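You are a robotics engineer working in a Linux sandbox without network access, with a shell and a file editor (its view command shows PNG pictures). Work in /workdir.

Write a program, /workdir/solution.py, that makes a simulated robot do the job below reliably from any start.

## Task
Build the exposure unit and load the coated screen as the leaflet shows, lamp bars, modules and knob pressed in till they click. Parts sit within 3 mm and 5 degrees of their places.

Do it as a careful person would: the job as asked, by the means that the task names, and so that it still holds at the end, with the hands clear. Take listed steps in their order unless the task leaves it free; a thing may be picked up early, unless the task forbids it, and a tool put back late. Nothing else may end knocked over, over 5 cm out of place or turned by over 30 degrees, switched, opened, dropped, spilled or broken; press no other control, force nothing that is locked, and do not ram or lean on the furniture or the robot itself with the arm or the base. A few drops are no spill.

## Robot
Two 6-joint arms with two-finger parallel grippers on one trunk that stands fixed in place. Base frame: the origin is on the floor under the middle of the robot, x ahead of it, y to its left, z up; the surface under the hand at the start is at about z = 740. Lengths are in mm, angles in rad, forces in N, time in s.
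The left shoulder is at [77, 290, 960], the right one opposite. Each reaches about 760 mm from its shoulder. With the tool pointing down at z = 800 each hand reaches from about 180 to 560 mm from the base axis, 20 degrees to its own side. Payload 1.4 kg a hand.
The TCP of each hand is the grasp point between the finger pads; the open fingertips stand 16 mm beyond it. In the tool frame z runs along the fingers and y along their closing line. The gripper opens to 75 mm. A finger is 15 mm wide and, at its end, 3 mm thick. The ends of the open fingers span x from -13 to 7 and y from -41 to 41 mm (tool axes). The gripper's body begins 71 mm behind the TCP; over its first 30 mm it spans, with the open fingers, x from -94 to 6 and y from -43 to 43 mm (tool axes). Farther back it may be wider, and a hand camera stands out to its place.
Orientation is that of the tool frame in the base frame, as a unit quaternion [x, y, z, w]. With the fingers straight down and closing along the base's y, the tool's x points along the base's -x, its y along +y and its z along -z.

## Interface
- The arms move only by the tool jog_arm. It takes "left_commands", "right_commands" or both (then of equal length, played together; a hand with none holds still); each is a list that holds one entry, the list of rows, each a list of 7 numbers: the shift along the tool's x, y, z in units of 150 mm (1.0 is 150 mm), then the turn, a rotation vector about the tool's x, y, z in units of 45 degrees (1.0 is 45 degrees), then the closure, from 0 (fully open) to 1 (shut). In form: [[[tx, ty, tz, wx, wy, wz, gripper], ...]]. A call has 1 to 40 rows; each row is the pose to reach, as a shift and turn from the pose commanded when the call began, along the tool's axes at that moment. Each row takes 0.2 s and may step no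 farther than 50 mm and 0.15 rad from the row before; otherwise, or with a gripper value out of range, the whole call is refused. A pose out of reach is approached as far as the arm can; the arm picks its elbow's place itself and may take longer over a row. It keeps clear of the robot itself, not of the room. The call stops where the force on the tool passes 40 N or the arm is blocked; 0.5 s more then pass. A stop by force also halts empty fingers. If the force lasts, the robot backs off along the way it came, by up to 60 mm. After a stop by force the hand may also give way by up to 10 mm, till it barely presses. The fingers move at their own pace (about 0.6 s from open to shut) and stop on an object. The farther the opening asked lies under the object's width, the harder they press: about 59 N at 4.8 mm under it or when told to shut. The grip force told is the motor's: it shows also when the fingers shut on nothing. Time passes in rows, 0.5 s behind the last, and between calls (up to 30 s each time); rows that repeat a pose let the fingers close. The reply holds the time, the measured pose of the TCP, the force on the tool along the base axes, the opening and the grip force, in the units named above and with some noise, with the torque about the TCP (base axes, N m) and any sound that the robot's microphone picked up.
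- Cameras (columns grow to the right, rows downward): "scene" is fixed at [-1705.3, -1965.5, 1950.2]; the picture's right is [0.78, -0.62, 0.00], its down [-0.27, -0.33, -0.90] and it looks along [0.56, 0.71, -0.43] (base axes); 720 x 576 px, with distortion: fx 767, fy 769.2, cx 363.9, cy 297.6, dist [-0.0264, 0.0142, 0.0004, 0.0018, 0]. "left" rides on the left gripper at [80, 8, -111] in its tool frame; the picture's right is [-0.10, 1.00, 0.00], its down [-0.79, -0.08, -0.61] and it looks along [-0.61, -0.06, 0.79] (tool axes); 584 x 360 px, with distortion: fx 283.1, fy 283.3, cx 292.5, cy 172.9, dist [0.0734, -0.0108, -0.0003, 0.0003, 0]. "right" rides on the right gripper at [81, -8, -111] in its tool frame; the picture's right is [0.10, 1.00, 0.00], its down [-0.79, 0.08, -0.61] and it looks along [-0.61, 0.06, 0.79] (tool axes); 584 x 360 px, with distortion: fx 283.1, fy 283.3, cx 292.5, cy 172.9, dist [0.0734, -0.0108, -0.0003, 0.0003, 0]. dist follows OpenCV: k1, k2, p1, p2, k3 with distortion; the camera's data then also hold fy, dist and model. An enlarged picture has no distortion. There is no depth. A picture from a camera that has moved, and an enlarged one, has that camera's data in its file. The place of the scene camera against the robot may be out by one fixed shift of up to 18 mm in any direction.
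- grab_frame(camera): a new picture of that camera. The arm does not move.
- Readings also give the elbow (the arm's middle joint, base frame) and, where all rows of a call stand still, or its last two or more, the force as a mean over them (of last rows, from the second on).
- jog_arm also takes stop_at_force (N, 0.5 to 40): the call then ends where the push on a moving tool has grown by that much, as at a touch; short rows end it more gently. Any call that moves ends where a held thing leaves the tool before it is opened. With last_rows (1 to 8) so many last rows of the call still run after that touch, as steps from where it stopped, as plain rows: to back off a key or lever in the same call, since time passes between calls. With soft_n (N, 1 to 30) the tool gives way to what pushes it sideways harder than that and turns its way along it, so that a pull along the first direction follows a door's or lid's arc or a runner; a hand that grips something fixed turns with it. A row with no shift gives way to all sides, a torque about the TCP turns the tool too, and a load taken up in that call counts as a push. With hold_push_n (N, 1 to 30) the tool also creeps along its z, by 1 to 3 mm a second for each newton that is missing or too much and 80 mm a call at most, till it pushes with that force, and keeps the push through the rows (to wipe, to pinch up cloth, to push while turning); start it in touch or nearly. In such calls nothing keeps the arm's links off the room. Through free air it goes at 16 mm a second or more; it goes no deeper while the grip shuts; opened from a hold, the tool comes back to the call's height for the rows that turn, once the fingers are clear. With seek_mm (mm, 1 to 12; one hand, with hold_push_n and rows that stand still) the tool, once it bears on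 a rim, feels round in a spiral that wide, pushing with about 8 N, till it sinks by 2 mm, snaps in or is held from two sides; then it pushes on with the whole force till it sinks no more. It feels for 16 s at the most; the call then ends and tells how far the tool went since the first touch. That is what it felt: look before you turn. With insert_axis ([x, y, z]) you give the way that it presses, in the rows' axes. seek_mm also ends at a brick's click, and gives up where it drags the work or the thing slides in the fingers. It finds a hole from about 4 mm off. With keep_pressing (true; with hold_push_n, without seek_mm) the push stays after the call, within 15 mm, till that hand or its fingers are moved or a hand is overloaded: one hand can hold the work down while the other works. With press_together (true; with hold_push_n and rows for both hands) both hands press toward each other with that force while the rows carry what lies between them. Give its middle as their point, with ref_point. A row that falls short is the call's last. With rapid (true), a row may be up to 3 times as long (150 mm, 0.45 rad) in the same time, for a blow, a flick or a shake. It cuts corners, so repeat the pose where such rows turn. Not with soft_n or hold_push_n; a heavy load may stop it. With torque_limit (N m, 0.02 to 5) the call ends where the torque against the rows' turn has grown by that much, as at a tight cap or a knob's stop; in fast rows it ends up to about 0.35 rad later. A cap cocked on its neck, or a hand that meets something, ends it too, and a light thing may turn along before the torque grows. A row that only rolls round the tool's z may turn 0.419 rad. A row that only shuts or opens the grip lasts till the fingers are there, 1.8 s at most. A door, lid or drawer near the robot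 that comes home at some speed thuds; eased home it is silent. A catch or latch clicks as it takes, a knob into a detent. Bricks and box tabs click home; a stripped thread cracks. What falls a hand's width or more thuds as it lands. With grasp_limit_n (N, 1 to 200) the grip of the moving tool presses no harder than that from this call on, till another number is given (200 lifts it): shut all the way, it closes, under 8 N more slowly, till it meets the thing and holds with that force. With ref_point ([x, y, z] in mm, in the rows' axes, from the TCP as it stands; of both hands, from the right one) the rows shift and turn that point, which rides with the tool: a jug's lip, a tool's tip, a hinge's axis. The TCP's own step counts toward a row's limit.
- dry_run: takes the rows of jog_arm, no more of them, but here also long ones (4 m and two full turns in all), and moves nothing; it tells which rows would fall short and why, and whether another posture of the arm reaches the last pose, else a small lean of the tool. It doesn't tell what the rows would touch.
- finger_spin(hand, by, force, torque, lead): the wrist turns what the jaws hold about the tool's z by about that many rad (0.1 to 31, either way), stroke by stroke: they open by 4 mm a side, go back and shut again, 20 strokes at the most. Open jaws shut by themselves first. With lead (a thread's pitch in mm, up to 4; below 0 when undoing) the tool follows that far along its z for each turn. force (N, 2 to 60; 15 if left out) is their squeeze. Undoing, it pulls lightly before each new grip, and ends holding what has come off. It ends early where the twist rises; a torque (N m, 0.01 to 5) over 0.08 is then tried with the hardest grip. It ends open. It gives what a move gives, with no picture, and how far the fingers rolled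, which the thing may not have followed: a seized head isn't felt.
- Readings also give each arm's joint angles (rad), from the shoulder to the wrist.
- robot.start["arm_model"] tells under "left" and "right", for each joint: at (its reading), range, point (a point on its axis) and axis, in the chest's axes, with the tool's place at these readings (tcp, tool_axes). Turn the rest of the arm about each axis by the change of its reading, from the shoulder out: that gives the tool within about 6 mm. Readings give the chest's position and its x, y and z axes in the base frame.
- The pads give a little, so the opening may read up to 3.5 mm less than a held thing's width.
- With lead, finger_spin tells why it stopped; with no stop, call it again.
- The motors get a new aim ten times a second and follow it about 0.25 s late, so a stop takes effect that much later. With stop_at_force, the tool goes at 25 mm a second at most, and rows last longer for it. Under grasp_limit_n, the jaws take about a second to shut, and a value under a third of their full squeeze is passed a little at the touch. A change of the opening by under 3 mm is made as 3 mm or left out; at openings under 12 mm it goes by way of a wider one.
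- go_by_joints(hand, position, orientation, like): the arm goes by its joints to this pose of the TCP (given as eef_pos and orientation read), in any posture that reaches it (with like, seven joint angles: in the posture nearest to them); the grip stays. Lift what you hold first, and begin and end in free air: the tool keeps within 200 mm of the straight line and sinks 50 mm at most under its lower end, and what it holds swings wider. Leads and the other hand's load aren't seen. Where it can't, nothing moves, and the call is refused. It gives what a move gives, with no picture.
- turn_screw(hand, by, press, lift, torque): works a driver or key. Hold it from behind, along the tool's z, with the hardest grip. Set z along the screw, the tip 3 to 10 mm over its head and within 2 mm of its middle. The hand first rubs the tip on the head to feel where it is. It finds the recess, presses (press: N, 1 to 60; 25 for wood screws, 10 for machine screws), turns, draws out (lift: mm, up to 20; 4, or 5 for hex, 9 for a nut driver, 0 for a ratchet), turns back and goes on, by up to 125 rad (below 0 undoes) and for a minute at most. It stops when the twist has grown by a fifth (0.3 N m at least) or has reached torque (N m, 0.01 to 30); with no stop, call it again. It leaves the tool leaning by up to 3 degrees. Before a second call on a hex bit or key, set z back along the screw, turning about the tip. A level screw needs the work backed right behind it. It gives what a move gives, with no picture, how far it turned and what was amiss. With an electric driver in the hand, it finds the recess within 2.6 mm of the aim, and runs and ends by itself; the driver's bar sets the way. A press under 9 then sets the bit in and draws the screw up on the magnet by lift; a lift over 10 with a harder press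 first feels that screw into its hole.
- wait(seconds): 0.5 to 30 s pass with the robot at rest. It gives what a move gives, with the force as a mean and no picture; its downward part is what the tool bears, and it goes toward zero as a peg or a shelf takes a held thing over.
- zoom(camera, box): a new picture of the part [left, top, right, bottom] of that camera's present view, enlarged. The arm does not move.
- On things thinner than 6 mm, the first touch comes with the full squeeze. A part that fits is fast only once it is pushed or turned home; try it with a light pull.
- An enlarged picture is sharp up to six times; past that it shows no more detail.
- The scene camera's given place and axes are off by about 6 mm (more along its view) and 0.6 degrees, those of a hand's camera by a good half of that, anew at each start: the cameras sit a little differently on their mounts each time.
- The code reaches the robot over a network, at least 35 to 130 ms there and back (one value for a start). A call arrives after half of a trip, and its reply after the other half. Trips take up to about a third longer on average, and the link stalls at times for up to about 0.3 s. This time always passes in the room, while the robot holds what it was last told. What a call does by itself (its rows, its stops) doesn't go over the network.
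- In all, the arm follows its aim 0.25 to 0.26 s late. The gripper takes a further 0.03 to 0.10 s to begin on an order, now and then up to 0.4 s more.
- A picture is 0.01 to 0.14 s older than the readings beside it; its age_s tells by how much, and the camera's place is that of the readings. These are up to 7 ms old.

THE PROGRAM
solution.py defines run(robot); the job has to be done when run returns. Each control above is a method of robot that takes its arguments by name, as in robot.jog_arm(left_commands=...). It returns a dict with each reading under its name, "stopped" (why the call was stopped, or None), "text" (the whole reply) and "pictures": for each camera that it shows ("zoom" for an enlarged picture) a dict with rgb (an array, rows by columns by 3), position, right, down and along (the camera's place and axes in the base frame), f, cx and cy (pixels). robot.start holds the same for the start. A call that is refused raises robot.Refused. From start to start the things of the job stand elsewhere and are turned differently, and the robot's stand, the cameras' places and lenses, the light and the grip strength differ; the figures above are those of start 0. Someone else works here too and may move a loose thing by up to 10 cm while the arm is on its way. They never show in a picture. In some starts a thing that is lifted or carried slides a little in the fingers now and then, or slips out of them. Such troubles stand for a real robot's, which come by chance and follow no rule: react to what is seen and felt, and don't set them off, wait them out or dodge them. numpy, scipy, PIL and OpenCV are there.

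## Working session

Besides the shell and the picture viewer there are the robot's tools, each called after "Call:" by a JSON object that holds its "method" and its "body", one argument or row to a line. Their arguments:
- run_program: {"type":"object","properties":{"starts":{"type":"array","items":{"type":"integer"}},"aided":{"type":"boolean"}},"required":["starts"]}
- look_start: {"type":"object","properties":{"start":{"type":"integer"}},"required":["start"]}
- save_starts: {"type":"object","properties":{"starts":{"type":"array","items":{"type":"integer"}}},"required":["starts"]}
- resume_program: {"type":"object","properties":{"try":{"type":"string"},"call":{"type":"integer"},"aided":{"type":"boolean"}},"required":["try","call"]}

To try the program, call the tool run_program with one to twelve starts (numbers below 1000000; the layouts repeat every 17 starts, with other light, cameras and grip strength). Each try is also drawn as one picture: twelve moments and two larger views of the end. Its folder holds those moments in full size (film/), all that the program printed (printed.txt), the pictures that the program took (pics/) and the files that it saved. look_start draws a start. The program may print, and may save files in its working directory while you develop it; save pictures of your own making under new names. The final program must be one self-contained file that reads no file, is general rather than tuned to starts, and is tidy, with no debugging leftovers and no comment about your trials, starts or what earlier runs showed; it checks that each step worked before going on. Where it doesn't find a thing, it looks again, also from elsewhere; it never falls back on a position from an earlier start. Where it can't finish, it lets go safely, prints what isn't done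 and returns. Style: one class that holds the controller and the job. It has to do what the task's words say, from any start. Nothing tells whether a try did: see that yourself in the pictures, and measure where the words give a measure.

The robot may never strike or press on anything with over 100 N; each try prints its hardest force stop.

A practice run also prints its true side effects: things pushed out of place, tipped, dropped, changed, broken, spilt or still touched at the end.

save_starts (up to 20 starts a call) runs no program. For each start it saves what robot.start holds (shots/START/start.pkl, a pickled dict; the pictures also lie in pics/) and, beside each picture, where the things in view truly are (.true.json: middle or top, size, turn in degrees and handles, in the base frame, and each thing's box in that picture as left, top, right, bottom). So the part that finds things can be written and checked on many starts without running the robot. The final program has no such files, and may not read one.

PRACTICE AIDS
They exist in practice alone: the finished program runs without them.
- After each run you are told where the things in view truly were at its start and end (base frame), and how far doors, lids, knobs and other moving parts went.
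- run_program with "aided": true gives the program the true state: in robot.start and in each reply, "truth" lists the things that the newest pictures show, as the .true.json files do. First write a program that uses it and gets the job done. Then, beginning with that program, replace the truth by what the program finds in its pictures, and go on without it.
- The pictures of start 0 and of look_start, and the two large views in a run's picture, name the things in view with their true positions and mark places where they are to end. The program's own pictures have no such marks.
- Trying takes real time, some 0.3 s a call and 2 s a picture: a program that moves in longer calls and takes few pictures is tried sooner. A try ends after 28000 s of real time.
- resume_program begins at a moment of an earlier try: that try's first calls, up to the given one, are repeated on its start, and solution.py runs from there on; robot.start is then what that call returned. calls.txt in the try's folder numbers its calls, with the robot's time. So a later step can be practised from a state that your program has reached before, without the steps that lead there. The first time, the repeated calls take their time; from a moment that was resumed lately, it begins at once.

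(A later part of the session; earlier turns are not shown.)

```bash
cd /workdir && cat src/a_geom.py src/b_shapes.py
```

```text
"""Builds the exposure unit and loads the coated screen.

The hand cameras find the parts by matching edge models. Each arm is calibrated against the case, every part is
measured again in the fingers and steered to its place by sight, and each step is checked before the next.
Lengths are in mm; a pose is a 4 x 4 matrix; a part's origin is the middle of its underside.
"""
import re
from types import SimpleNamespace as Record

import cv2
import numpy as np
from numpy.lib.stride_tricks import sliding_window_view
from numpy.linalg import norm
from scipy.optimize import least_squares
from scipy.spatial import ConvexHull
from scipy.spatial.transform import Rotation

HANDS = ('left', 'right')
SIDE = {'left': 1, 'right': -1}
TABLE = 740.0
MAT = 9.0
DEG = np.pi / 180
X, Y, Z = np.eye(3)
DOWN = np.diag([-1.0, 1.0, -1.0])


# ---------------------------------------------------------------- poses

def unit(v):
    return v / (norm(v, axis=-1, keepdims=True) + 1e-12)


def turn(axis, angle):
    """Rotation matrices about coordinate axis 0, 1 or 2."""
    angle = np.asarray(angle, float)
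    i, j = (axis + 1) % 3, (axis + 2) % 3
    R = np.zeros(angle.shape + (3, 3))
    R[..., axis, axis] = 1
    R[..., i, i] = R[..., j, j] = np.cos(angle)
    R[..., j, i] = np.sin(angle)
    R[..., i, j] = -R[..., j, i]
    return R


def rx(degrees):
    return turn(0, np.radians(degrees))


def ry(degrees):
    return turn(1, np.radians(degrees))


def rz(degrees):
    return turn(2, np.radians(degrees))


def rotation(vector):
    return cv2.Rodrigues(np.array(vector, float))[0]


def rotvec(R):
    return Rotation.from_matrix(R).as_rotvec()


def pose(R=np.eye(3), p=(0, 0, 0)):
    p = np.asarray(p, float)
    T = np.zeros(np.broadcast_shapes(R.shape[:-2], p.shape[:-1]) + (4, 4))
    T[..., :3, :3], T[..., :3, 3], T[..., 3, 3] = R, p, 1
    return T


def shift(p):
    return pose(p=p)


def inv(T):
    R = np.swapaxes(T[..., :3, :3], -1, -2)
    return pose(R, -(R @ T[..., :3, 3:])[..., 0])


def apply(T, points):
    """One point, or rows of points, moved by one pose or by each of several."""
    points = np.asarray(points, float)
    if points.ndim == 1:
        return T[..., :3, :3] @ points + T[..., :3, 3]
    return points @ np.swapaxes(T[..., :3, :3], -1, -2) + T[..., None, :3, 3]


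def about(point, R):
    """The turn R about a point."""
    return pose(R, point - R @ point)


def nudged(T, step, pivot):
    """T shifted by step[:3] and turned by step[3:] about its own point pivot."""
    return shift(step[:3]) @ about(apply(T, pivot), rotation(step[3:])) @ T


def difference(A, B, pivot=(0, 0, 0)):
    """The step that nudges B to A."""
    return np.r_[apply(A, pivot) - apply(B, pivot), rotvec(A[:3, :3] @ B[:3, :3].T)]


def heading(v):
    return np.degrees(np.arctan2(v[..., 1], v[..., 0]))


def levelled(T, height):
    return pose(rz(heading(T[:3, 0])), (*T[:2, 3], height))


def stiffness(*spread):
    """Information matrix for spreads in mm (three) and degrees (three)."""
    return np.diag((np.array(spread) * [1, 1, 1, DEG, DEG, DEG]) ** -2.0)


# ---------------------------------------------------------------- arm kinematics

def read_links(model, chest):
    """Link lengths and joint ranges, for angles counted from upper arm up, forearm level, fingers down."""
    used = [0, 1, 3, 4, 5, 6]
    zero = np.array([0, 0, 1, 1, 1, 0]) * np.pi / 2
    M, points, axes = np.eye(4), [], []
    for joint, angle in zip(used, zero):
        point, axis = np.add(model['point'][joint], chest), unit(np.array(model['axis'][joint]))
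        points.append(apply(M, point))
        axes.append(M[:3, :3] @ axis)
        M = M @ about(point, rotation(axis * (angle - model['at'][joint])))
    P, tcp = np.array(points), apply(M, np.add(model['tcp'], chest))
    signs = np.sign([axes[0][2], 1, 1, 1, axes[4][0], axes[5][2]])
    return Record(base=np.r_[P[0, :2], P[1, 2]], shoulder=P[1, 0] - P[0, 0], upper=P[2, 2] - P[1, 2],
                  fore=(P[3] - P[2]) * [1, 0, 1], drop=P[3, 2] - P[4, 2],
                  wrist=DOWN @ (np.r_[P[5, :2], P[4, 2]] - tcp), used=used, zero=zero, signs=signs,
                  range=np.sort((np.array(model['range'])[used] - zero[:, None]) * signs[:, None], axis=1))


def forward(links, q):
    """Tool poses for joint angles."""
    swing, pitch = turn(2, q[..., 0]), np.cumsum(q[..., 1:4], axis=-1)
    wrist = (links.shoulder * X + turn(1, pitch[..., 0]) @ (links.upper * Z) + turn(1, pitch[..., 1]) @ links.fore
             - turn(1, pitch[..., 2]) @ (links.drop * Z))
    R = swing @ turn(1, pitch[..., 2]) @ turn(0, q[..., 4]) @ turn(2, q[..., 5]) @ DOWN
    return pose(R, links.base + (swing @ wrist[..., None])[..., 0] - R @ links.wrist)


def joints(links, T):
    """Joint angles for tool poses; beyond the reach the elbow comes out straight."""
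    R = T[..., :3, :3]
    wrist = apply(T, links.wrist) - links.base
    swing = np.arctan2(wrist[..., 1], wrist[..., 0])
    M = turn(2, -swing) @ R @ DOWN
    pitch = np.arctan2(M[..., 0, 2], M[..., 2, 2])
    out = np.hypot(wrist[..., 0], wrist[..., 1]) - links.shoulder + links.drop * np.sin(pitch)
    up = wrist[..., 2] + links.drop * np.cos(pitch)
    fore = norm(links.fore)
    bend = np.arccos(np.clip((out ** 2 + up ** 2 - links.upper ** 2 - fore ** 2) / (2 * links.upper * fore), -1, 1))
    shoulder = np.arctan2(out, up) - np.arctan2(fore * np.sin(bend), links.upper + fore * np.cos(bend))
    elbow = bend - np.arctan2(links.fore[0], links.fore[2])
    return np.stack([swing, shoulder, elbow, pitch - shoulder - elbow, -np.arcsin(np.clip(M[..., 1, 2], -1, 1)),
                     np.arctan2(M[..., 1, 0], M[..., 1, 1])], axis=-1)


# How far each joint trails its command through friction (rad), and how far it yields (rad per N mm).
LAG = np.array([3.5, 8, 7, 7, 5, 4]) / 1000
GIVE = 1 / np.array([80e3, 80e3, 80e3, 10e3, 10e3, 10e3])


def strain(links, q, force, point):
    """How far the commands have to lead rows of joint angles for a point of the tool to push with a force."""
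    moves = apply(forward(links, q[:, None] + 1e-5 * np.eye(6)), point) - apply(forward(links, q[:, None]), point)
    return GIVE * (moves * force[:, None]).sum(2) / 1e-5


# What parts an arm from its readings: base shift and tilt, joint offsets, wrist sag, camera shift and turn.
ERROR_MEAN = np.array([0, 0, 0, 0, -.8, 0, 0, .35, 0, .5, 0, 0, .55, .7, .4, 0, 0, 0, 0, 0, 0])
ERROR_SPREAD = np.array([9, 5, 2, .25, .3, .1, .6, .5, .4, 2.2, 1.8, 1.8, .15, .25, .5, 2.5, 2.5, 5, .3, .3, .3])


def offset_pose(six, pivot=np.zeros(3)):
    return shift(six[:3]) @ about(pivot, rotation(six[3:] * DEG))


def joint_errors(error, q):
    """True joint angles less the read ones; the wrist yields to the hand's weight."""
    level = turn(1, q[..., 1:4].sum(-1))
    hand = level @ turn(0, q[..., 4]) @ turn(2, q[..., 5])
    torque = np.cross(hand @ [-.14, 0, -.56] - level @ [0, 0, .74], -Z)
    sag = np.stack([torque[..., 1], (torque * level[..., 0]).sum(-1), (torque * hand[..., 2]).sum(-1)], axis=-1)
    return (error[6:12] + np.concatenate([0 * sag, sag * error[12:15]], axis=-1)) * DEG


def camera_pose(arm, q, error):
    true = forward(arm.links, q + joint_errors(error, q))
    return offset_pose(error[:6], arm.links.base) @ true @ arm.mount @ offset_pose(error[15:])


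def tool_pose(arm, q):
    """Where the fingers truly are at these readings."""
    return camera_pose(arm, q, arm.error) @ inv(arm.eye)


def readings_for(arm, T):
    """The joint readings at which the fingers truly are at T."""
    error = arm.error
    base, camera = offset_pose(error[:6], arm.links.base), arm.mount @ offset_pose(error[15:])
    q = joints(arm.links, inv(base) @ T @ (arm.eye @ inv(camera)))
    return q - joint_errors(error, q - error[6:12] * DEG)


# ---------------------------------------------------------------- edge models

# Weights on log RGB whose sum is greater inside a material than beside it; zeros accept any contrast.
CONTRAST = {'plain': (0, 0, 0), 'steel': (0, 0, 0), 'dark': (-.33, -.33, -.33), 'light': (.33, .33, .33),
            'gold': (.6, .4, -1), 'purple': (.4, -1, .6), 'red': (1, -.6, -.4), 'blue': (-1, -.1, .8),
            'green': (-1, .7, .3)}
MATERIALS = list(CONTRAST)
WEIGHTS = np.array(list(CONTRAST.values()), np.float32)
CREASE, MARKING, FLANK = range(3)
EDGE = np.dtype([('point', float, 3), ('along', float, 3), ('face', float, 3), ('other', float, 3),
                 ('radius', float), ('sort', int), ('weight', float), ('material', int)])


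def edge_points(points, along, face, other, material, radius, sort, weight):
    edges = np.zeros(len(points), EDGE)
    for name, value in zip(EDGE.names, (points, along, face, other, radius, sort, weight, MATERIALS.index(material))):
        edges[name] = value
    return edges[edges['weight'] > 0]


def line(a, b, face, other, material, radius, sort, weight, step):
    count = int(norm(b - a) / step + .537)
    share = (np.arange(count) + .75) / (count + .5)
    return edge_points(a + share[:, None] * (b - a), unit(b - a), face, other, material, radius, sort, weight)


def circle(centre, size, face, material, radius, sort, weight):
    out = rz(np.linspace(0, 360, max(12, int(2.513 * size)), endpoint=False)) @ X
    return edge_points(centre + size * out, np.cross(face, out), face, out, material, radius, sort, weight)


def solid(corners, material, radius=0, step=2.5, weight=1):
    """A piece of a shape: its edges, and the convex bodies that hide what is behind them."""
    corners = np.array(corners, float)
    hull = ConvexHull(corners)
    planes, edges = hull.equations, {}
    for i, neighbours in enumerate(hull.neighbors):
        for j in neighbours:
            if tuple(planes[i, :3].round(2)) < tuple(planes[j, :3].round(2)):
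                a, b = sorted(set(hull.simplices[i]) & set(hull.simplices[j]))
                edges[a, b] = line(corners[a], corners[b], planes[i, :3], planes[j, :3], material, radius, CREASE,
                                   weight, step)
    body = Record(planes=np.unique(planes.round(5), axis=0), corners=corners, material=material)
    return np.concatenate([edges[key] for key in sorted(edges)]), [body]


def box(x, y, length, width, low, high, material, radius=0, step=2.5, weight=1):
    corners = [(x + s * length / 2, y + t * width / 2, z) for s in (-1, 1) for t in (-1, 1) for z in (low, high)]
    return solid(corners, material, radius, step, weight)


def cylinder(x, y, size, low, high, material, radius=0, weight=1):
    a, b = np.array([[x, y, low], [x, y, high]], float)
    out = rz(np.arange(0, 360, 22.5)) @ X
    edges = [circle(a, size, -Z, material, radius, CREASE, weight),
             circle(b, size, Z, material, radius, CREASE, weight),
             line(a, b, 0, 0, material, size, FLANK, weight, 2.5),
             line(b, a, 0, 0, material, size, FLANK, weight, 2.5)]
    planes = np.r_[np.c_[out, -.98 * size - out @ a], [[0, 0, 1, -high], [0, 0, -1, low]]]
    body = Record(planes=planes, corners=np.r_[a + size * out, b + size * out], material=material)
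    return np.concatenate(edges), [body]


def patch(centre, length, width, material, step=2.5, axes=(X, Y, Z), weight=1):
    """A flat rectangular marking."""
    u, v, up = axes
    sides = [(s * a, b) for s in (-1, 1) for a, b in ((u * length / 2, v * width / 2), (v * width / 2, u * length / 2))]
    return np.concatenate([line(centre + a - b, centre + a + b, up, unit(a), material, 0, MARKING, weight, step)
                           for a, b in sides]), []


def disc(centre, size, material, face=Z, weight=1):
    """A flat round marking."""
    return circle(centre, size, face, material, 0, MARKING, weight), []


def band(z, size, weight):
    """A line round a cylinder."""
    edges = circle(z * Z, size, Z, 'plain', 0, MARKING, weight)
    edges['face'], edges['other'] = edges['other'].copy(), Z
    return edges, []


def frame(length, width, height, material, radius, x=0, z=0):
    return [piece for s in (-1, 1) for piece in (
        box(x, s * (width / 2 - 7), length, 14, z, z + height, material, radius, 5),
        box(x + s * (length / 2 - 7), 0, 14, width, z, z + height, material, radius, 5))]


def socket_wall(x, y, z, facing, length, height):
    section = ((0, 0), (3, 0), (3, height), (1.4, height), (0, height - 1.6))
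    corners = [(out, s * length / 2, up) for s in (-1, 1) for out, up in section]
    return solid(apply(pose(rz(facing), (x, y, z)), corners), 'dark')


def shape(*pieces):
    bodies = [body for piece in pieces for body in piece[1]]
    corners = np.vstack([body.corners for body in bodies])
    return Record(edges=np.concatenate([piece[0] for piece in pieces]), bodies=bodies, corners=corners,
                  planes=np.vstack([body.planes for body in bodies]).astype(np.float32),
                  first=np.cumsum([0] + [len(body.planes) for body in bodies[:-1]]),
                  materials=np.array([MATERIALS.index(body.material) for body in bodies]),
                  centre=(corners.min(0) + corners.max(0)) / 2, size=np.ptp(corners, axis=0))


FLOOR, RIM, DECK, PANE = 13.0, 26.0, 27.0, 67.8
BAR_PLACES = [(-40, y, FLOOR) for y in (-54, -18, 18, 54)]
POST_PLACES = [(-40 + x, y, FLOOR) for x in (-86, 86) for y in (-71, 71)]
SOCKETS = {'switch': (82.2, -62, 24, 24), 'fan': (100.2, 12, 40, 40), 'driver': (100.2, 68, 50, 30)}
SHAFT = (122.2, -62)


def case_body():
    return [box(101.35, 0, 77.3, 190, 0, DECK, 'blue', 1, 6), box(-138.5, 0, 3, 190, 0, RIM, 'blue', .5, 6),
            *[box(-38.65, y, 202.7, 3, 0, RIM, 'blue', .5, 6) for y in (-93.5, 93.5)],
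            box(0, 0, 278, 188, 0, FLOOR, 'plain', weight=0), patch((-37.15, 0, FLOOR), 199.7, 184, 'light', 6)]


def case_fittings():
    pieces = [cylinder(*SHAFT, 2.9, DECK, 38, 'steel', 1, .5)]
    for x, y, z in POST_PLACES:
        pieces.append(cylinder(x, y, 3.4, z, 36, 'steel', 1, .5))
    for s in (-1, 1):
        for x, y, z in BAR_PLACES:
            pieces += [patch((x + 52 * s, y, z + .1), 6, 6, 'gold', 2),
                       socket_wall(x + 60.4 * s, y, z, 90 - 90 * s, 20.6, 6.6),
                       *[socket_wall(x + 55 * s, y + 7.4 * t, z, 90 * t, 16.7, 6.6) for t in (-1, 1)]]
        for x, y, length, width in SOCKETS.values():
            pieces += [patch((x + 6 * s, y, DECK + .1), 6, 6, 'plain', 2),
                       socket_wall(x + s * (length / 2 + .4), y, DECK, 90 - 90 * s, width + 6.8, 5.5),
                       socket_wall(x, y + s * (width / 2 + .4), DECK, 90 * s, length + 6.8, 5.5)]
    return pieces


def pane(x=0, z=0):
    return [*frame(186, 156, 12, 'plain', .5, x, z),
            *[disc((x + u, v, z + 12), 3.8, 'dark') for u in (-86, 86) for v in (-71, 71)]]


def lamp_bar():
    body = box(0, 0, 120, 14, 0, 14.5, 'purple', .2)
    thin_margin = (body[0]['point'][:, 2] > 14.4) & (np.abs(body[0]['point'][:, 0]) < 55)
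    body[0]['weight'][thin_margin] = .2
    return shape(body, patch((0, 0, 15.4), 108.7, 10.75, 'light'),
                 *[patch((x, 0, 15.6), 4.75, 4.75, 'gold', 2, weight=.5) for x in range(-45, 46, 15)])


# A finger in the tool's frame, y from its pad: the line that the camera sees, and two convex halves.
FINGER_LINE = np.array([[-32, 0, -22], [-6.3, 0, 14.9], [6, 0, 15.5], [7.7, 2.1, 14], [8, 6.8, -13.4], [8.8, 17, -40]])
FINGER_HALVES = (np.array([*FINGER_LINE[1:5], [8, 0, -13.4], [-26, 0, -13.4]]),
                 np.array([[8, 0, -13.4], [8, 6.8, -13.4], [-26, 0, -13.4], [-62, 0, -55], [9, 24, -52],
                           [10, 0, -71], [10, 27, -71], [-90, 0, -71]]))


def open_fingers():
    face = unit(np.array([.6, 0, -.8]))
    pieces = [box(0, 0, 1, 1, 16, 17, 'plain', weight=0)]
    for s in (-1, 1):
        corners = (FINGER_LINE + 37.5 * Y) * [1, s, 1]
        pieces += [(line(a, b, face, s * unit(np.cross(face, b - a)), 'dark', 0, MARKING, 1, norm(b - a) / count), [])
                   for a, b, count in zip(corners, corners[1:], (12, 7, 2, 10, 10))]
    return shape(*pieces)


SHAPES = {
    'case': shape(*case_body(), *case_fittings()),
    'unit': shape(*case_body(), *pane(-40, PANE)),
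    'bar': lamp_bar(),
    'fan': shape(box(0, 0, 40, 40, 0, 18, 'dark', 1.1), disc((0, 0, 18), 6.45, 'light', weight=2.5)),
    'driver': shape(box(0, 0, 50, 30, 0, 25.2, 'plain', .6), patch((0, 0, 25.2), 49.6, 29.6, 'light'),
                    *[box(7 * k, 0, 1.6, 28, 25.2, 30, 'plain', weight=0) for k in range(-3, 4)],
                    *[patch((7 * k, 0, 30), 1.6, 28, 'plain', 5, weight=.5) for k in range(-3, 4)],
                    *[patch((0, 15 * s, 13), 41, 10, 'light', axes=(X, Z, s * Y), weight=.5) for s in (-1, 1)]),
    'knob': shape(cylinder(0, 0, 10.9, 0, 13.15, 'plain', .5), cylinder(0, 0, 10.16, 13.15, 18, 'plain', .7),
                  band(12.4, 10.9, 2), disc((0, 0, 18), 9.8, 'plain'),
                  disc((0, 0, 0), 10.2, 'plain', -Z, .6), disc((0, 0, 0), 3.2, 'plain', -Z)),
    'switch': shape(box(0, 0, 24, 24, 0, 20, 'red', 1.1), cylinder(0, 0, 7.9, 20, 22.6, 'plain', .1)),
    'post': shape(cylinder(0, 0, 8, 0, 55.7, 'dark'), cylinder(0, 0, 3, 55.7, 63, 'steel', .7)),
    'pane': shape(*pane()),
    'screen': shape(*frame(154, 124, 18, 'plain', 1.5), box(0, 0, 150, 120, 0, .8, 'purple', weight=0),
                    patch((0, 0, .8), 126, 96, 'purple', 5)),
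    'pad': shape(box(0, 0, 120, 90, 0, 16.2, 'dark', 0, 5), box(0, 0, 120, 90, 16.2, 20.7, 'plain', .7, 5),
                 cylinder(0, 0, 7.3, 20.7, 62, 'steel', 1.5)),
    'weight': shape(cylinder(0, 0, 26, 0, 22, 'dark'), disc((0, 0, 22), 8.3, 'plain')),
    'mat': shape(box(0, 0, 350, 250, 0, MAT, 'green', 0, 10)),
    'pegs': shape(*[cylinder(x, -93, 3.5, MAT, 21, 'gold') for x in range(-158, 0, 45)]),
    'leaflet': shape(solid([ry(26) @ (x, y, z) for x in (0, 3) for y in (-211, 211) for z in (4, 300)], 'light', 0, 10),
                     solid([(x, y, z) for x, z in ((6, 0), (140, 0), (140, 270)) for y in (-205, 205)], 'plain',
                           weight=0)),
}

# Ranges of brightness, red over green and blue over green, in logs and against the mats' colour.
PINK, RED = ((-1.5, .5), (.4, 2), (.08, 1)), ((-1.5, .5), (.4, 2), (-.4, .15))
PURPLE, WHITE = ((-1.6, .5), (0, .65), (.2, 1.5)), ((.15, 2), (-.04, .16), (-.02, .3))
BLACK, GREY = ((-3, -.35), (-.045, .17), (-.08, .17)), ((-.9, 2), (-.03, .12), (.02, .22))
PLY, CREAM = ((-.1, 2), (-.03, .35), (-.45, -.06)), ((-.35, 2), (.02, .14), (-.07, .1))
SHEEN = ((-.35, .1), (0, .09), (.025, .12))


def traits(colours, period, entry, grips, count=1, lying=(), clicks=False, weight=.2):
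    """period: the turn after which it looks the same (0: round); entry: how far it slides into its place;
    grips: (closing axis, width, middle of the pads); lying: other ways in which it is looked for."""
    return Record(colours=colours, period=period, entry=entry, grips=grips, count=count, lying=lying, clicks=clicks,
                  weight=weight)


def across(axis, width, *heights, along=0):
    return [(axis, width, (along, 0, height)) for height in heights]


def by_rim(x, y, *heights):
    return [grip for z in heights for grip in (('x', 14, (x, 0, z)), ('y', 14, (0, y, z)))]


PARTS = {
    'screen': traits([PINK, PLY], 180, 9, by_rim(70, 55, 15.5, 17, 18.5), weight=1),
    'pane': traits([GREY], 180, 7.3, by_rim(86, 71, 8.5, 10.5), weight=2.7),
    'pad': traits([PLY, BLACK, WHITE], 180, 17, across('any', 14.5, 48), weight=.7),
    'bar': traits([PURPLE, WHITE], 180, 6.6, [*across('y', 14, .5, 10, 12.5), ('z', 15.4, (0, -10, 7.7))], 4, [rx(90)], True),
    'weight': traits([BLACK, SHEEN], 0, 41.3, across('y', 52, 12), weight=3),
    'fan': traits([BLACK], 90, 5.5, across('y', 40, 9.5, 12.5, 15.5, 18.5) + across('y', 40, 10, 14, along=8), clicks=True),
    'switch': traits([RED], 90, 5.5, across('y', 24, 11, 14.5, 18), 1, [rx(90)], True),
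    'driver': traits([GREY, CREAM], 180, 5.5,
                     across('y', 30, 12, 17.5) + across('x', 50, 12, 17.5) + across('y', 30, 13, 19, along=12), clicks=True),
    'knob': traits([CREAM, WHITE], 0, 11, across('y', 21.8, 9, 11.5), 1, [rx(90)], True),
    'post': traits([BLACK, SHEEN], 0, 23, across('y', 16, 32, 46) + across('z', 63, 31.5), 4, [rx(90), rx(52), rx(36)]),
}

# The leaflet's steps: a kind of part and its places in the case's frame.
FITTING = [('bar', BAR_PLACES), *[(kind, [(*SOCKETS.get(kind, SHAFT)[:2], DECK)])
                                  for kind in ('fan', 'driver', 'knob', 'switch')], ('post', POST_PLACES)]
LOADING = [(kind, [(-40, 0, z)]) for kind, z in (('pane', PANE), ('screen', 70.8), ('pad', 72.3), ('weight', 93.6))]
HOVER = 4


def resting(model, R):
    """Poses with these turns that have the model's middle over the origin and its lowest point level with it."""
    T = pose(R, -R @ model.centre)
    T[..., 2, 3] -= apply(T, model.corners)[..., 2].min(-1)
    return T


def rests(kind, cell):
    """Every way that a part may lie, turned in steps that move its corners by about two cells."""
    model, part = SHAPES[kind], PARTS[kind]
    step = min(15, 4 * cell / norm(model.size) / DEG)
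    turns = [rz(np.arange(0, part.period or 1, step))] + [rz(np.arange(0, 360, step)) @ R for R in part.lying]
    return resting(model, np.concatenate(turns))


def turnovers(model):
    """The ways in which a part can be put on another face and still fill about the same room."""
    turns = [rx(90), rx(-90), rx(180), ry(90), ry(-90)]
    return [about(model.centre, R) for R in turns if np.abs(np.abs(R @ model.size) - model.size).max() < 6]


def crossings(model, points, eye):
    """Which bodies each ray from a point to the eye passes, and how far along it leaves them."""
    start = points.astype(np.float32) @ model.planes[:, :3].T + model.planes[:, 3]
    change = model.planes[:, :3] @ eye.astype(np.float32) + model.planes[:, 3] - start
    share = -start / np.where(change == 0, 1e-6, change)
    enter = np.maximum.reduceat(np.where(change < 0, share, -9), model.first, axis=1)
    leave = np.minimum.reduceat(np.where(change >= 0, share, 9), model.first, axis=1)
    return (enter < leave) & (enter < 1), leave


def outline(model, eye):
    """The edge points that show from an eye in the model's frame: points, outward normals, indices."""
    edges = model.edges
    view = unit(eye - edges['point'])
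    front, back = (edges['face'] * view).sum(1), (edges['other'] * view).sum(1)
    index = np.flatnonzero(np.where(edges['sort'] == MARKING, front > .15,
                                    (edges['sort'] == FLANK) | ((front > 0) != (back > 0))))
    edges = edges[index]
    marking, flank = (edges['sort'] == MARKING)[:, None], (edges['sort'] == FLANK)[:, None]
    radius, corner = edges['radius'][:, None], edges['face'] + edges['other']
    normal = unit(np.cross(edges['along'], view[index]))
    normal *= np.where((normal * np.where(marking, edges['other'], corner)).sum(1) < 0, -1, 1)[:, None]
    probe = edges['point'] + np.where(marking, .1 * edges['face'], (radius * flank + .15) * normal)
    passed, leave = crossings(model, probe, eye)
    alike = (model.materials == edges['material'][:, None]) & ~marking
    shown = ~(passed & ((leave > .004) | alike)).any(1)
    return (edges['point'] + radius * (normal - corner))[shown], normal[shown], index[shown]
```

```bash
cd /workdir && cat src/e_find.py src/g_plan.py
```

```text
    # ------------------------------------------------------------ finding things

    def place_of(self, thing):
        """A thing's pose, whether it lies loose, sits in the case or rides in a hand."""
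        for arm in self.arms.values():
            if arm.held is thing:
                return tool_pose(arm, arm.q) @ arm.grasp
        return thing.T if thing.seat is None else self.case.T @ thing.seat

    def views(self, pictures, kind, T, skip=None, frame=np.eye(4)):
        """The pictures as views for fitting a model at T, each with the known things that may hide it."""
        model, views = SHAPES[kind], []
        others = [(SHAPES[thing.kind], self.place_of(thing)) for thing in [self.case, *self.things] if thing is not skip]
        for picture in pictures:
            eye, hiders = picture.T[:3, 3], []
            ray = apply(T, model.centre) - eye
            for other, where in others:
                middle = apply(where, other.centre) - eye
                aside = norm(middle - ray * np.clip(middle @ ray / (ray @ ray), 0, 1))
                if aside < (norm(model.size) + norm(other.size)) / 2:
                    hiders.append((other, inv(where) @ picture.T))
            views.append((picture, hiders, inv(picture.T) @ frame))
        return views

    def find_fixtures(self, pictures):
        """The two mats and the leaflet, which the hands and the case have to keep clear of."""
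        views, y = [(picture, [], inv(picture.T)) for picture in pictures], self.case.T[1, 3]

        def best_of(kind, blurs, guesses):
            fits = [fit(views, SHAPES[kind], T, stiffness(40, 40, .1, .05, .05, 10), blurs) for T in guesses]
            fits.sort(key=lambda found: -found.merit)
            return [Record(kind=kind, T=found.T, seat=None) for found in fits[:1] if found.score > .4]

        mats, turns = [], pose(rz(np.arange(-15, 16, 3)), -6 * Z)
        for hand in HANDS:
            region = np.array([[360, -115], [590, 115]]) + [0, y + 290 * SIDE[hand]]
            mats += best_of('mat', (8, 4, 2), [T for picture in pictures if picture.arm.name == hand for _, T in
                                               scan(picture, picture.mask, SHAPES['mat'], turns, region, 5)[:1]])
        if not mats:
            raise Setback('the work mats are not in view')
        self.fixtures = list(mats)
        behind = lattice(range(175, 276, 25), range(-180, 181, 30), [0]) + [*self.bench().mean(0), TABLE]
        self.fixtures += best_of('leaflet', (18, 12, 8, 4, 2), shift(behind))
        self.fixtures += [Record(kind='pegs', T=mat.T, seat=None) for mat in mats if mat.T[1, 3] > y]
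        self.arms['left'].wall = self.bench()[1, 1] + 210
        for arm in self.arms.values():
            pixels = 1 + np.vstack([picture.image[silhouette(picture, SHAPES['mat'], mat.T) > picture.mask]
                                    for picture in pictures if picture.arm is arm for mat in mats])
            arm.mat_colour = np.median(pixels / pixels[:, 1:2], axis=0) * np.median(pixels[:, 1])

    def surface(self, *skip):
        """The height map of all that is not in a hand or to be skipped."""
        skip = [*skip, *(arm.held for arm in self.arms.values())]
        return height_map([(SHAPES[thing.kind], self.place_of(thing)) for thing in [self.case, *self.fixtures, *self.things]
                           if not any(thing is other for other in skip)])

    def judge(self, pictures, kind, T, ground, blurs=(6, 4, 2.5, 1.5, .8, .4), lean=8):
        """Fits a loose part from a guess; the merit drops unless it has the part's colours and rests on the ground."""
        model = SHAPES[kind]
        found = fit(self.views(pictures, kind, T), model, T, stiffness(10, 10, 3, lean, lean, 15), blurs, slack=1.2)
        placed = apply(found.T, model.edges['point'])
        if not found.matches or headroom(ground.low, placed) < -7 or headroom(ground.high, placed) > 7:
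            found.score, found.merit = 0, -1e3
            return found
        pixels = np.vstack([picture.image[cv2.erode(silhouette(picture, model, found.T), None) > picture.mask][::5]
                            / picture.arm.mat_colour for picture in (match.picture for match in found.matches)])
        colour = coloured(pixels, PARTS[kind].colours).sum() / (len(pixels) + 1)
        doubt = max(0, .6 - colour) + .015 * (1 - found.T[2, 2]) + .2 * (kind in ('bar', 'switch') and found.T[2, 2] < -.7)
        if kind == 'post':
            # A dark wall of the case passes for a post that is mostly hidden behind it.
            shares = [match.share for match in found.matches]
            doubt += max(0, .8 - np.average(shares, weights=shares))
        found.score, found.merit = found.score * (1 - doubt), found.merit - .5 * doubt * found.sought
        return found

    def ground(self):
        """What a loose part may rest on; what seems to lie on the leaflet is printed there."""
        heights = self.surface(*(fixture for fixture in self.fixtures if fixture.kind == 'pegs'))
        leaflet = height_map([(SHAPES['leaflet'], fixture.T) for fixture in self.fixtures if fixture.kind == 'leaflet']) > TABLE
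        heights[leaflet] += 300
        return Record(heights=heights, low=-widened(-heights, 4), high=widened(heights * ~leaflet, 4))

    def masked(self, picture, things):
        return picture.mask + sum(silhouette(picture, SHAPES[thing.kind], self.place_of(thing)) for thing in things)

    def search(self, pictures, kind, region):
        """Fits of a kind of part anywhere in a region, the likeliest first and none on top of another."""
        model, part, ground = SHAPES[kind], PARTS[kind], self.ground()
        cell, points = 3.5 if model.size[1] > 80 else 2, model.edges['point']
        guesses = []
        for picture in pictures:
            mask = self.masked(picture, self.things)
            for score, T in scan(picture, mask, model, rests(kind, cell), region, cell, part.colours)[:3 + 3 * part.count]:
                ray = picture.T[:3, 3] - apply(T, model.centre)
                raised = shift(np.arange(-6, 100, 3)[:, None] * ray / ray[2]) @ T
                guesses += [(score - .1 * (apply(T, points)[:, 2].min() > TABLE + MAT + 6), T)
                            for T in raised[headroom(ground.heights, apply(raised, points)) > -4][:1]]
        guesses.sort(key=lambda guess: -guess[0])
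        fits = [self.judge(pictures, kind, T, ground, lean=lean)
                for _, T in guesses[:(8 + len(pictures) // 2) * (1 + part.count)] for lean in (.5, 8)]
        kept = []
        for found in sorted(fits, key=lambda found: -found.merit):
            if found.score > .4 and all(norm(difference(found.T, other.T, model.centre)[:3]) > 22 for other in kept):
                kept.append(found)
        return kept

    def rummage(self, pictures, kind, point):
        """Fits a part that may lean in any way near a point, from random guesses that are bred and sifted."""
        model, ground, fits = SHAPES[kind], self.ground(), []
        known = [thing for thing in self.things + self.fixtures if thing.kind != 'mat']
        pictures = [Record(**{**vars(picture), 'mask': cv2.dilate(self.masked(picture, known), np.ones((9, 9)))})
                    for picture in pictures]
        turns = Rotation.random(200, self.chance).as_matrix()
        guesses = pose(turns, self.chance.normal(point, 35, (200, 3)) - turns @ model.centre)
        for scatter in np.outer(np.linspace(1, 0, 6), np.repeat([norm(model.size) / 10, .4], 3)):
            fits += [self.judge(pictures, kind, shift(-headroom(ground.heights, apply(T, model.edges['point'])) * Z) @ T,
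                                ground, (12, 9, 6, 4, 2, 1)) for T in guesses]
            fits = sorted(fits, key=lambda found: -found.merit)[:5]
            guesses = [nudged(found.T, self.chance.normal(0, scatter), model.centre) for found in fits * 10]
        return fits[0]

    def identify(self, pictures, kind, T):
        """The best fit near a guess, among all the ways that the part may lie there."""
        model, ground = SHAPES[kind], self.ground()
        region = apply(T, model.centre)[:2] + np.array([[-25], [25]])
        fits = [self.judge(pictures, kind, T, ground), *(found for found in self.search(pictures, kind, region)
                                                         if norm(difference(found.T, T, model.centre)[:2]) < 30)]
        T = max(fits, key=lambda found: found.merit).T
        if norm(model.size) < 75:
            middle = apply(T, model.centre)
            fits += [self.judge(pictures, kind, shift(middle - apply(rest, model.centre)) @ rest, ground)
                     for rest in rests(kind, 9)[::3]]
        for _ in range(2):
            T = max(fits, key=lambda found: found.merit).T
            guesses = [T @ over for over in turnovers(model)]
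            guesses += [nudged(T, step, model.centre) for step in self.chance.normal(0, [2] * 3 + [6 / norm(model.size)] * 3, (5, 6))]
            fits += [self.judge(pictures, kind, guess, ground, (2, 1.4, 1, .7, .5, .4)) for guess in guesses]
        return self.laid_flat(pictures, kind, max(fits, key=lambda found: found.merit), ground)

    def laid_flat(self, pictures, kind, found, ground):
        """Takes the small tilt out of a fit that has level ground under it."""
        model, axis = SHAPES[kind], found.T[:3, np.abs(found.T[2, :3]).argmax()]
        if not PARTS[kind].period and abs(found.T[2, 2]) < .5:
            axis = unit(Z - found.T[2, 2] * found.T[:3, 2])
        middle, tilt = apply(found.T, model.centre), np.cross(axis * np.sign(axis[2]), Z)
        level = ground.heights[map_index(apply(found.T, model.edges['point']))].max()
        if found.matches and norm(tilt) < .3 and ground.low[map_index(middle)] > level - 1:
            T = about(middle, rotation(tilt)) @ found.T
            T[2, 3] += level - apply(T, model.corners)[:, 2].min()
            flat = fit(self.views(pictures, kind, T), model, T, stiffness(5, 5, .7, .1, .1, 10), slack=1)
            if flat.merit > .8 * found.merit:
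                found.T = flat.T
        found.T = shift(np.clip(-headroom(ground.low, apply(found.T, model.edges['point'])), 0, 4) * Z) @ found.T
        return found

    # ------------------------------------------------------------ taking stock

    def nearest_arm(self, point):
        return min(self.arms.values(), key=lambda arm: norm(point - arm.links.base))

    def look_round(self, point, radius, count):
        """Pictures that show as much as can be of a circle round a point, from directions that differ."""
        arm = self.nearest_arm(point)
        self.call_up(arm)
        posts, pictures, arm.opening = self.lookouts(arm, point), [], 75
        field = self.register(Record(**vars(arm.lens), arm=arm, q=arm.q, width=75, image=np.zeros(arm.lens.size[::-1])))
        circle = apply(inv(posts.camera), point + radius * rz(np.arange(0, 360, 15)) @ X)
        cost = (np.abs(posts.distance - 3.2 * radius) / 150 - radius / 20 * np.minimum(posts.ray[:, 2], .85)
                + radius / 8 * blocked(field.mask, project(field, circle)).mean(1))
        for _ in range(count if len(cost) else 0):
            best = np.argmin(cost + 1.5 * np.abs(posts.q - arm.aim).max(1))
            cost = cost + 8 * np.maximum(0, .6 - norm(posts.ray - posts.ray[best], axis=1))
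            self.travel(arm, posts.q[best])
            pictures.append(self.snap(arm, point, radius))
        return pictures

    def inspect(self, kind, T):
        """Measures a part from close by."""
        model = SHAPES[kind]
        return self.identify(self.look_round(apply(T, model.centre), norm(model.size) / 2 + 20, 3), kind, T)

    def missing(self, kind):
        return PARTS[kind].count - sum(thing.kind == kind for thing in self.things)

    def follow_up(self, kind, candidates):
        """Inspects what looks like a missing part, and takes into stock what is one."""
        doubtful = []

        def enter(found):
            centre = apply(found.T, SHAPES[kind].centre)
            if self.missing(kind) and all(norm(centre - apply(self.place_of(thing), SHAPES[thing.kind].centre)) > 12
                                          for thing in self.things):
                self.things.append(Record(kind=kind, T=found.T, seat=None, unsure=False))

        for candidate in sorted(candidates, key=lambda found: -found.score)[:self.missing(kind) + 4]:
            if not self.missing(kind) or len(doubtful) >= self.missing(kind) and candidate.score < .6:
                break
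            found = self.inspect(kind, candidate.T)
            if found.score > .8:
                enter(found)
            elif found.score > .68:
                doubtful.append(found)
        for found in sorted(doubtful, key=lambda found: -found.score):
            enter(found)

    def bench(self):
        """Low and high corner of the area that the mats and the case span."""
        mats = np.array([fixture.T[:2, 3] for fixture in self.fixtures if fixture.kind == 'mat'])
        middle = np.r_[mats[:, 0].mean(), mats[:, 1].mean() if len(mats) == 2 else self.case.T[1, 3]]
        return middle + np.array([[-175, -415], [175, 415]])

    def take_stock(self, kinds, pictures=()):
        """Finds the missing parts of these kinds: in the given pictures, then in new ones from nearer and nearer."""
        region = self.bench() + [[-70, -70], [110, 70]]
        for spacing in (None, 260, 170):
            if spacing and any(map(self.missing, kinds)):
                xs, ys = (np.linspace(low + 90, high - 90, 1 + round((high - low - 180) / spacing)) for low, high in region.T)
                points = lattice(xs, ys, [TABLE]) + self.chance.uniform(-10, 10, 3) * min(self.setbacks, 4) * [1, 1, 0]
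                pictures = [picture for point in points for picture in self.look_round(point, spacing / 4 + 70, 1)]
            for kind in filter(self.missing, kinds):
                self.follow_up(kind, self.search(pictures, kind, region))

    def find_again(self, thing):
        """Looks for a part where it was last, then round there, then all over the bench."""
        T, model = self.place_of(thing), SHAPES[thing.kind]
        self.things = [other for other in self.things if other is not thing]
        T = shift(-max(0, headroom(self.ground().heights, apply(T, model.edges['point']))) * Z) @ T
        found = self.inspect(thing.kind, T)
        if found.score > (.65 if norm(difference(found.T, T, model.centre)[:3]) < 10 else .72):
            self.things.append(Record(kind=thing.kind, T=found.T, seat=None, unsure=False))
            return
        point = np.r_[T[:2, 3], TABLE + 15]
        pictures = self.look_round(point, 130, 3)
        self.follow_up(thing.kind, self.search(pictures, thing.kind, point[:2] + np.array([[-150], [150]])))
        if self.missing(thing.kind):
            self.follow_up(thing.kind, [self.rummage(pictures, thing.kind, point) for _ in range(3)])
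        self.take_stock([thing.kind])

    def find_case(self):
        """Measures the case anew; a new place has to show in two pictures."""
        point, places = apply(self.case.T, SHAPES['case'].centre), [self.case.T]
        for count, doubt in ((1, 8), (3, 48)):
            for picture in self.look_round(point, 100 + 30 * count, count):
                T = self.sight_case(picture, self.case.T, doubt)
                if T is not None and any(norm((T - other)[:2, 3]) < 9 for other in places):
                    self.case.T = levelled(T, TABLE)
                    return
                places += [T] * (T is not None)
        raise Setback('the case is not in view')

    # ------------------------------------------------------------ planning

    def stances(self, kind, lie, spots, leans, obstacles):
        """Every way for a hand to hold a part that lies so, moved to each of the spots, with its cost."""
        model, ways, rows, spare = SHAPES[kind], grasps(kind), [], len(spots) > 1
        for R, margin, penalty in leans:
            T = lie @ ways.T @ about(PADS, R)
            askance = np.abs((lie @ ways.T)[:, 2, 1])
            # A finger that stands high on the part may miss it, the more so if the part leans and can drop.
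            rise = np.abs(ways.T[:, 2, :3] @ (R[:, 1] - Y)) * ways.width / 2 + 5 * (.9 < lie[2, 2] < .995)
            flaw = ways.flaw + 2 * np.clip(apply(ways.T, PADS)[:, 2] + rise - model.size[2] - .5, 0, rise)
            chosen = np.flatnonzero((T[:, 2, 2] < -.45) & ((askance < askance.min() + .02) | (PARTS[kind].period > 0)
                                                           | (len(spots) == 1) & (askance < .5)))
            T = T[chosen]
            if leans is TIPPED:
                T[:, 2, 3] -= apply(T @ inv(ways.T[chosen]), model.corners)[..., 2].min(1)
            if len(spots) > 1:
                above = np.hstack([fingers_at(T, ways.width[chosen]), apply(T, BULK)])[..., 2].min(1) > 0
                T, chosen = T[above], chosen[above]
            for number, arm in enumerate(self.arms.values()):
                for first in range(0, len(spots), 20):
                    poses = spots[first:first + 20, None] @ T
                    leeway = np.min([self.leeway(arm, readings_for(arm, shift(-up * way_in(poses)) @ poses)) for up in (0, 45)], axis=0)
                    spot, way = np.nonzero(leeway > .04 + .04 * spare)
                    poses, leeway, way = poses[spot, way], leeway[spot, way], chosen[way]
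                    fingers = np.hstack([fingers_at(poses, ways.width[way] + extra) for extra in (0, margin)])
                    room, bulk = headroom(obstacles.near, fingers), self.clearance(arm, poses, obstacles.far)
                    row = np.zeros(len(way), STANCE)
                    row['sight'] = sight = unit(apply(poses, arm.eye[:3, 3]) - apply(poses, PADS))[:, 2]
                    row['arm'], row['spot'], row['family'] = number, first + spot, 2 * ways.family[way] + number
                    row['tool'], row['grasp'], row['width'], row['margin'] = poses, inv(ways.T[way]), ways.width[way], margin
                    row['cost'] = (penalty + flaw[way] + 5 * (1 + poses[:, 2, 2]) + 2 * (1 - sight) + 3 * askance[way] ** 2
                                   + 6 * np.maximum(0, .3 - leeway) + np.maximum(0, 1 - bulk / 20)
                                   + np.clip(1 - headroom(obstacles.wide, fingers), 0, 1.5) + .4 * np.maximum(0, 3 - room))
                    rows.append(row[(room > .3) & (bulk > 5 * spare)])
        return np.concatenate([np.zeros(0, STANCE), *rows])

    def free_spots(self, kind, lie, heights):
        """Moves that take a part lying at the origin to level, free places."""
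        high, low, (near, far) = widened(heights, 14), -widened(-heights, 14), self.bench()
        period = PARTS[kind].period if lie[2, 2] > .9 else 360
        points = lattice(np.arange(near[0] + 15, far[0] - 100, 12), np.arange(near[1] + 20, far[1] - 20, 12), [0])
        points[:, 2] = heights[map_index(points)]
        points = points[(points[:, 2] < TABLE + MAT + 1) & (high - low < 1)[map_index(points)]]
        spots = np.concatenate([np.zeros((0, 4, 4)), *pose(rz(np.arange(0, period or 1, 15)), points[:, None])])
        footprint = apply(spots @ lie, SHAPES[kind].edges['point'][::7])
        under = map_index(footprint)
        spots = spots[(high[under].max(1) - low[under].min(1) < 1) & (footprint[..., 0].min(1) > near[0] - 10)]
        return self.chance.permutation(spots)[:300 if period else 60]

    def plan(self, thing, seats, keep_free, detours):
        """The next pick and put on the cheapest way to one of the seats or, without seats, to a free place.

        With detours, a part that no one grasp serves at both ends is set down in between and taken anew."""
        kind, here, size = thing.kind, np.eye(4)[None], 2 * grasps(thing.kind).family.max() + 2
        obstacles, small = self.obstacles(thing), SHAPES[kind].size[1] < 45
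        around = Record(near=obstacles.near, wide=obstacles.wide, far=self.obstacles().far)
        leans = STRAIGHT + ASKEW * int(norm(SHAPES[kind].size) < 66) + NARROW * (self.setbacks > 4)
        picks = self.stances(kind, thing.T, here, leans, around)
        picks['cost'] += 2 * self.setbacks * self.chance.random(len(picks))
        puts, ends = np.zeros(0, STANCE), []
        for seat in seats:
            puts = np.r_[puts, self.stances(kind, self.case.T @ seat, here, [(np.eye(3), 8, 0)], obstacles)]
            ends += [seat] * (len(puts) - len(ends))
        puts['cost'] = (2 * puts['cost'] + (10 if small else 35) * np.maximum(0, .68 - puts['sight'])
                        + 40 * np.maximum(0, .74 + puts['tool'][:, 2, 2]))
        if PARTS[kind].clicks:
            # It is pressed in only by a grip over its middle.
            puts['cost'][norm(apply(inv(puts['grasp']), PADS)[:, :2], axis=1) > 1] = np.inf
        if kind in ('pad', 'weight'):
            # Only from over a corner does the camera see sides of the pane that run both ways.
            puts['cost'] += 8 * np.maximum(0, np.abs(np.cos(2 * DEG * heading((inv(self.case.T) @ puts['tool'])[:, :3, 1]))) - .55)

        def totals(stances):
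            return stances['cost'] + least(puts['cost'], puts['family'], size)[stances['family']]

        if detours:
            heights = np.maximum(obstacles.heights, height_map(keep_free))
            for R in [np.eye(3), rx(90)][:1 + (small and thing.T[2, 2] < .7)]:
                lie = resting(SHAPES[kind], R)
                spots = self.free_spots(kind, lie, heights)
                level = self.stances(kind, lie, spots, STRAIGHT[:1], obstacles)
                onward = least(totals(level) if seats else level['cost'], level['spot'], len(spots))
                if kind == 'bar' and thing.T[2, 2] < .7:
                    level = np.concatenate([level, *(self.stances(kind, shift(1.5 * Z) @ resting(SHAPES[kind], rx(tip) @ R),
                                                                  spots, NARROW, obstacles) for tip in (-34, 34))])
                elif small and kind != 'post' and thing.T[2, 2] < .7:
                    level = np.r_[level, self.stances(kind, lie, spots, TIPPED, obstacles)]
                level['cost'] += onward[level['spot']] + 3.5
                puts = np.r_[puts, level]
        if not np.isfinite(totals(picks)).any():
            return Record(thing=thing, cost=np.inf)
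        pick = picks[totals(picks).argmin()]
        best = np.where(puts['family'] == pick['family'], puts['cost'], np.inf).argmin()
        pick['grasp'] = puts[best]['grasp']
        return Record(thing=thing, cost=totals(picks).min(), arm=self.arms[HANDS[pick['arm']]], pick=pick, put=puts[best],
                      seat=ends[best] if best < len(ends) else None)

    def choose(self, things, seats, keep_free):
        """The plan for the handiest of some parts or, if none of them can be taken, for clearing away what crowds them."""
        plans = sorted((self.plan(thing, seats, keep_free, False) for thing in things), key=lambda plan: plan.cost)
        for plan in plans:
            if plan.cost > 7:
                plan = self.plan(plan.thing, seats, keep_free, True)
            if np.isfinite(plan.cost):
                return plan
        for thing in things:
            model = SHAPES[thing.kind]
            outline = apply(thing.T, model.edges['point'])[:, None, :2]
            room = [(model, shift(aside) @ thing.T) for aside in lattice(*[np.arange(-45, 46, 15)] * 2, [0])]
            gaps = [(norm(outline - apply(other.T, SHAPES[other.kind].edges['point'])[:, :2], axis=2).min(), other)
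                    for other in self.things if other.seat is None and other is not thing]
            for gap, other in sorted(gaps, key=lambda entry: entry[0]):
                if gap < 40 + 20 * self.setbacks:
                    plan = self.plan(other, (), [*keep_free, *room], True)
                    if np.isfinite(plan.cost):
                        return plan
        raise Setback(f'there is no way to take the {things[0].kind}')
```

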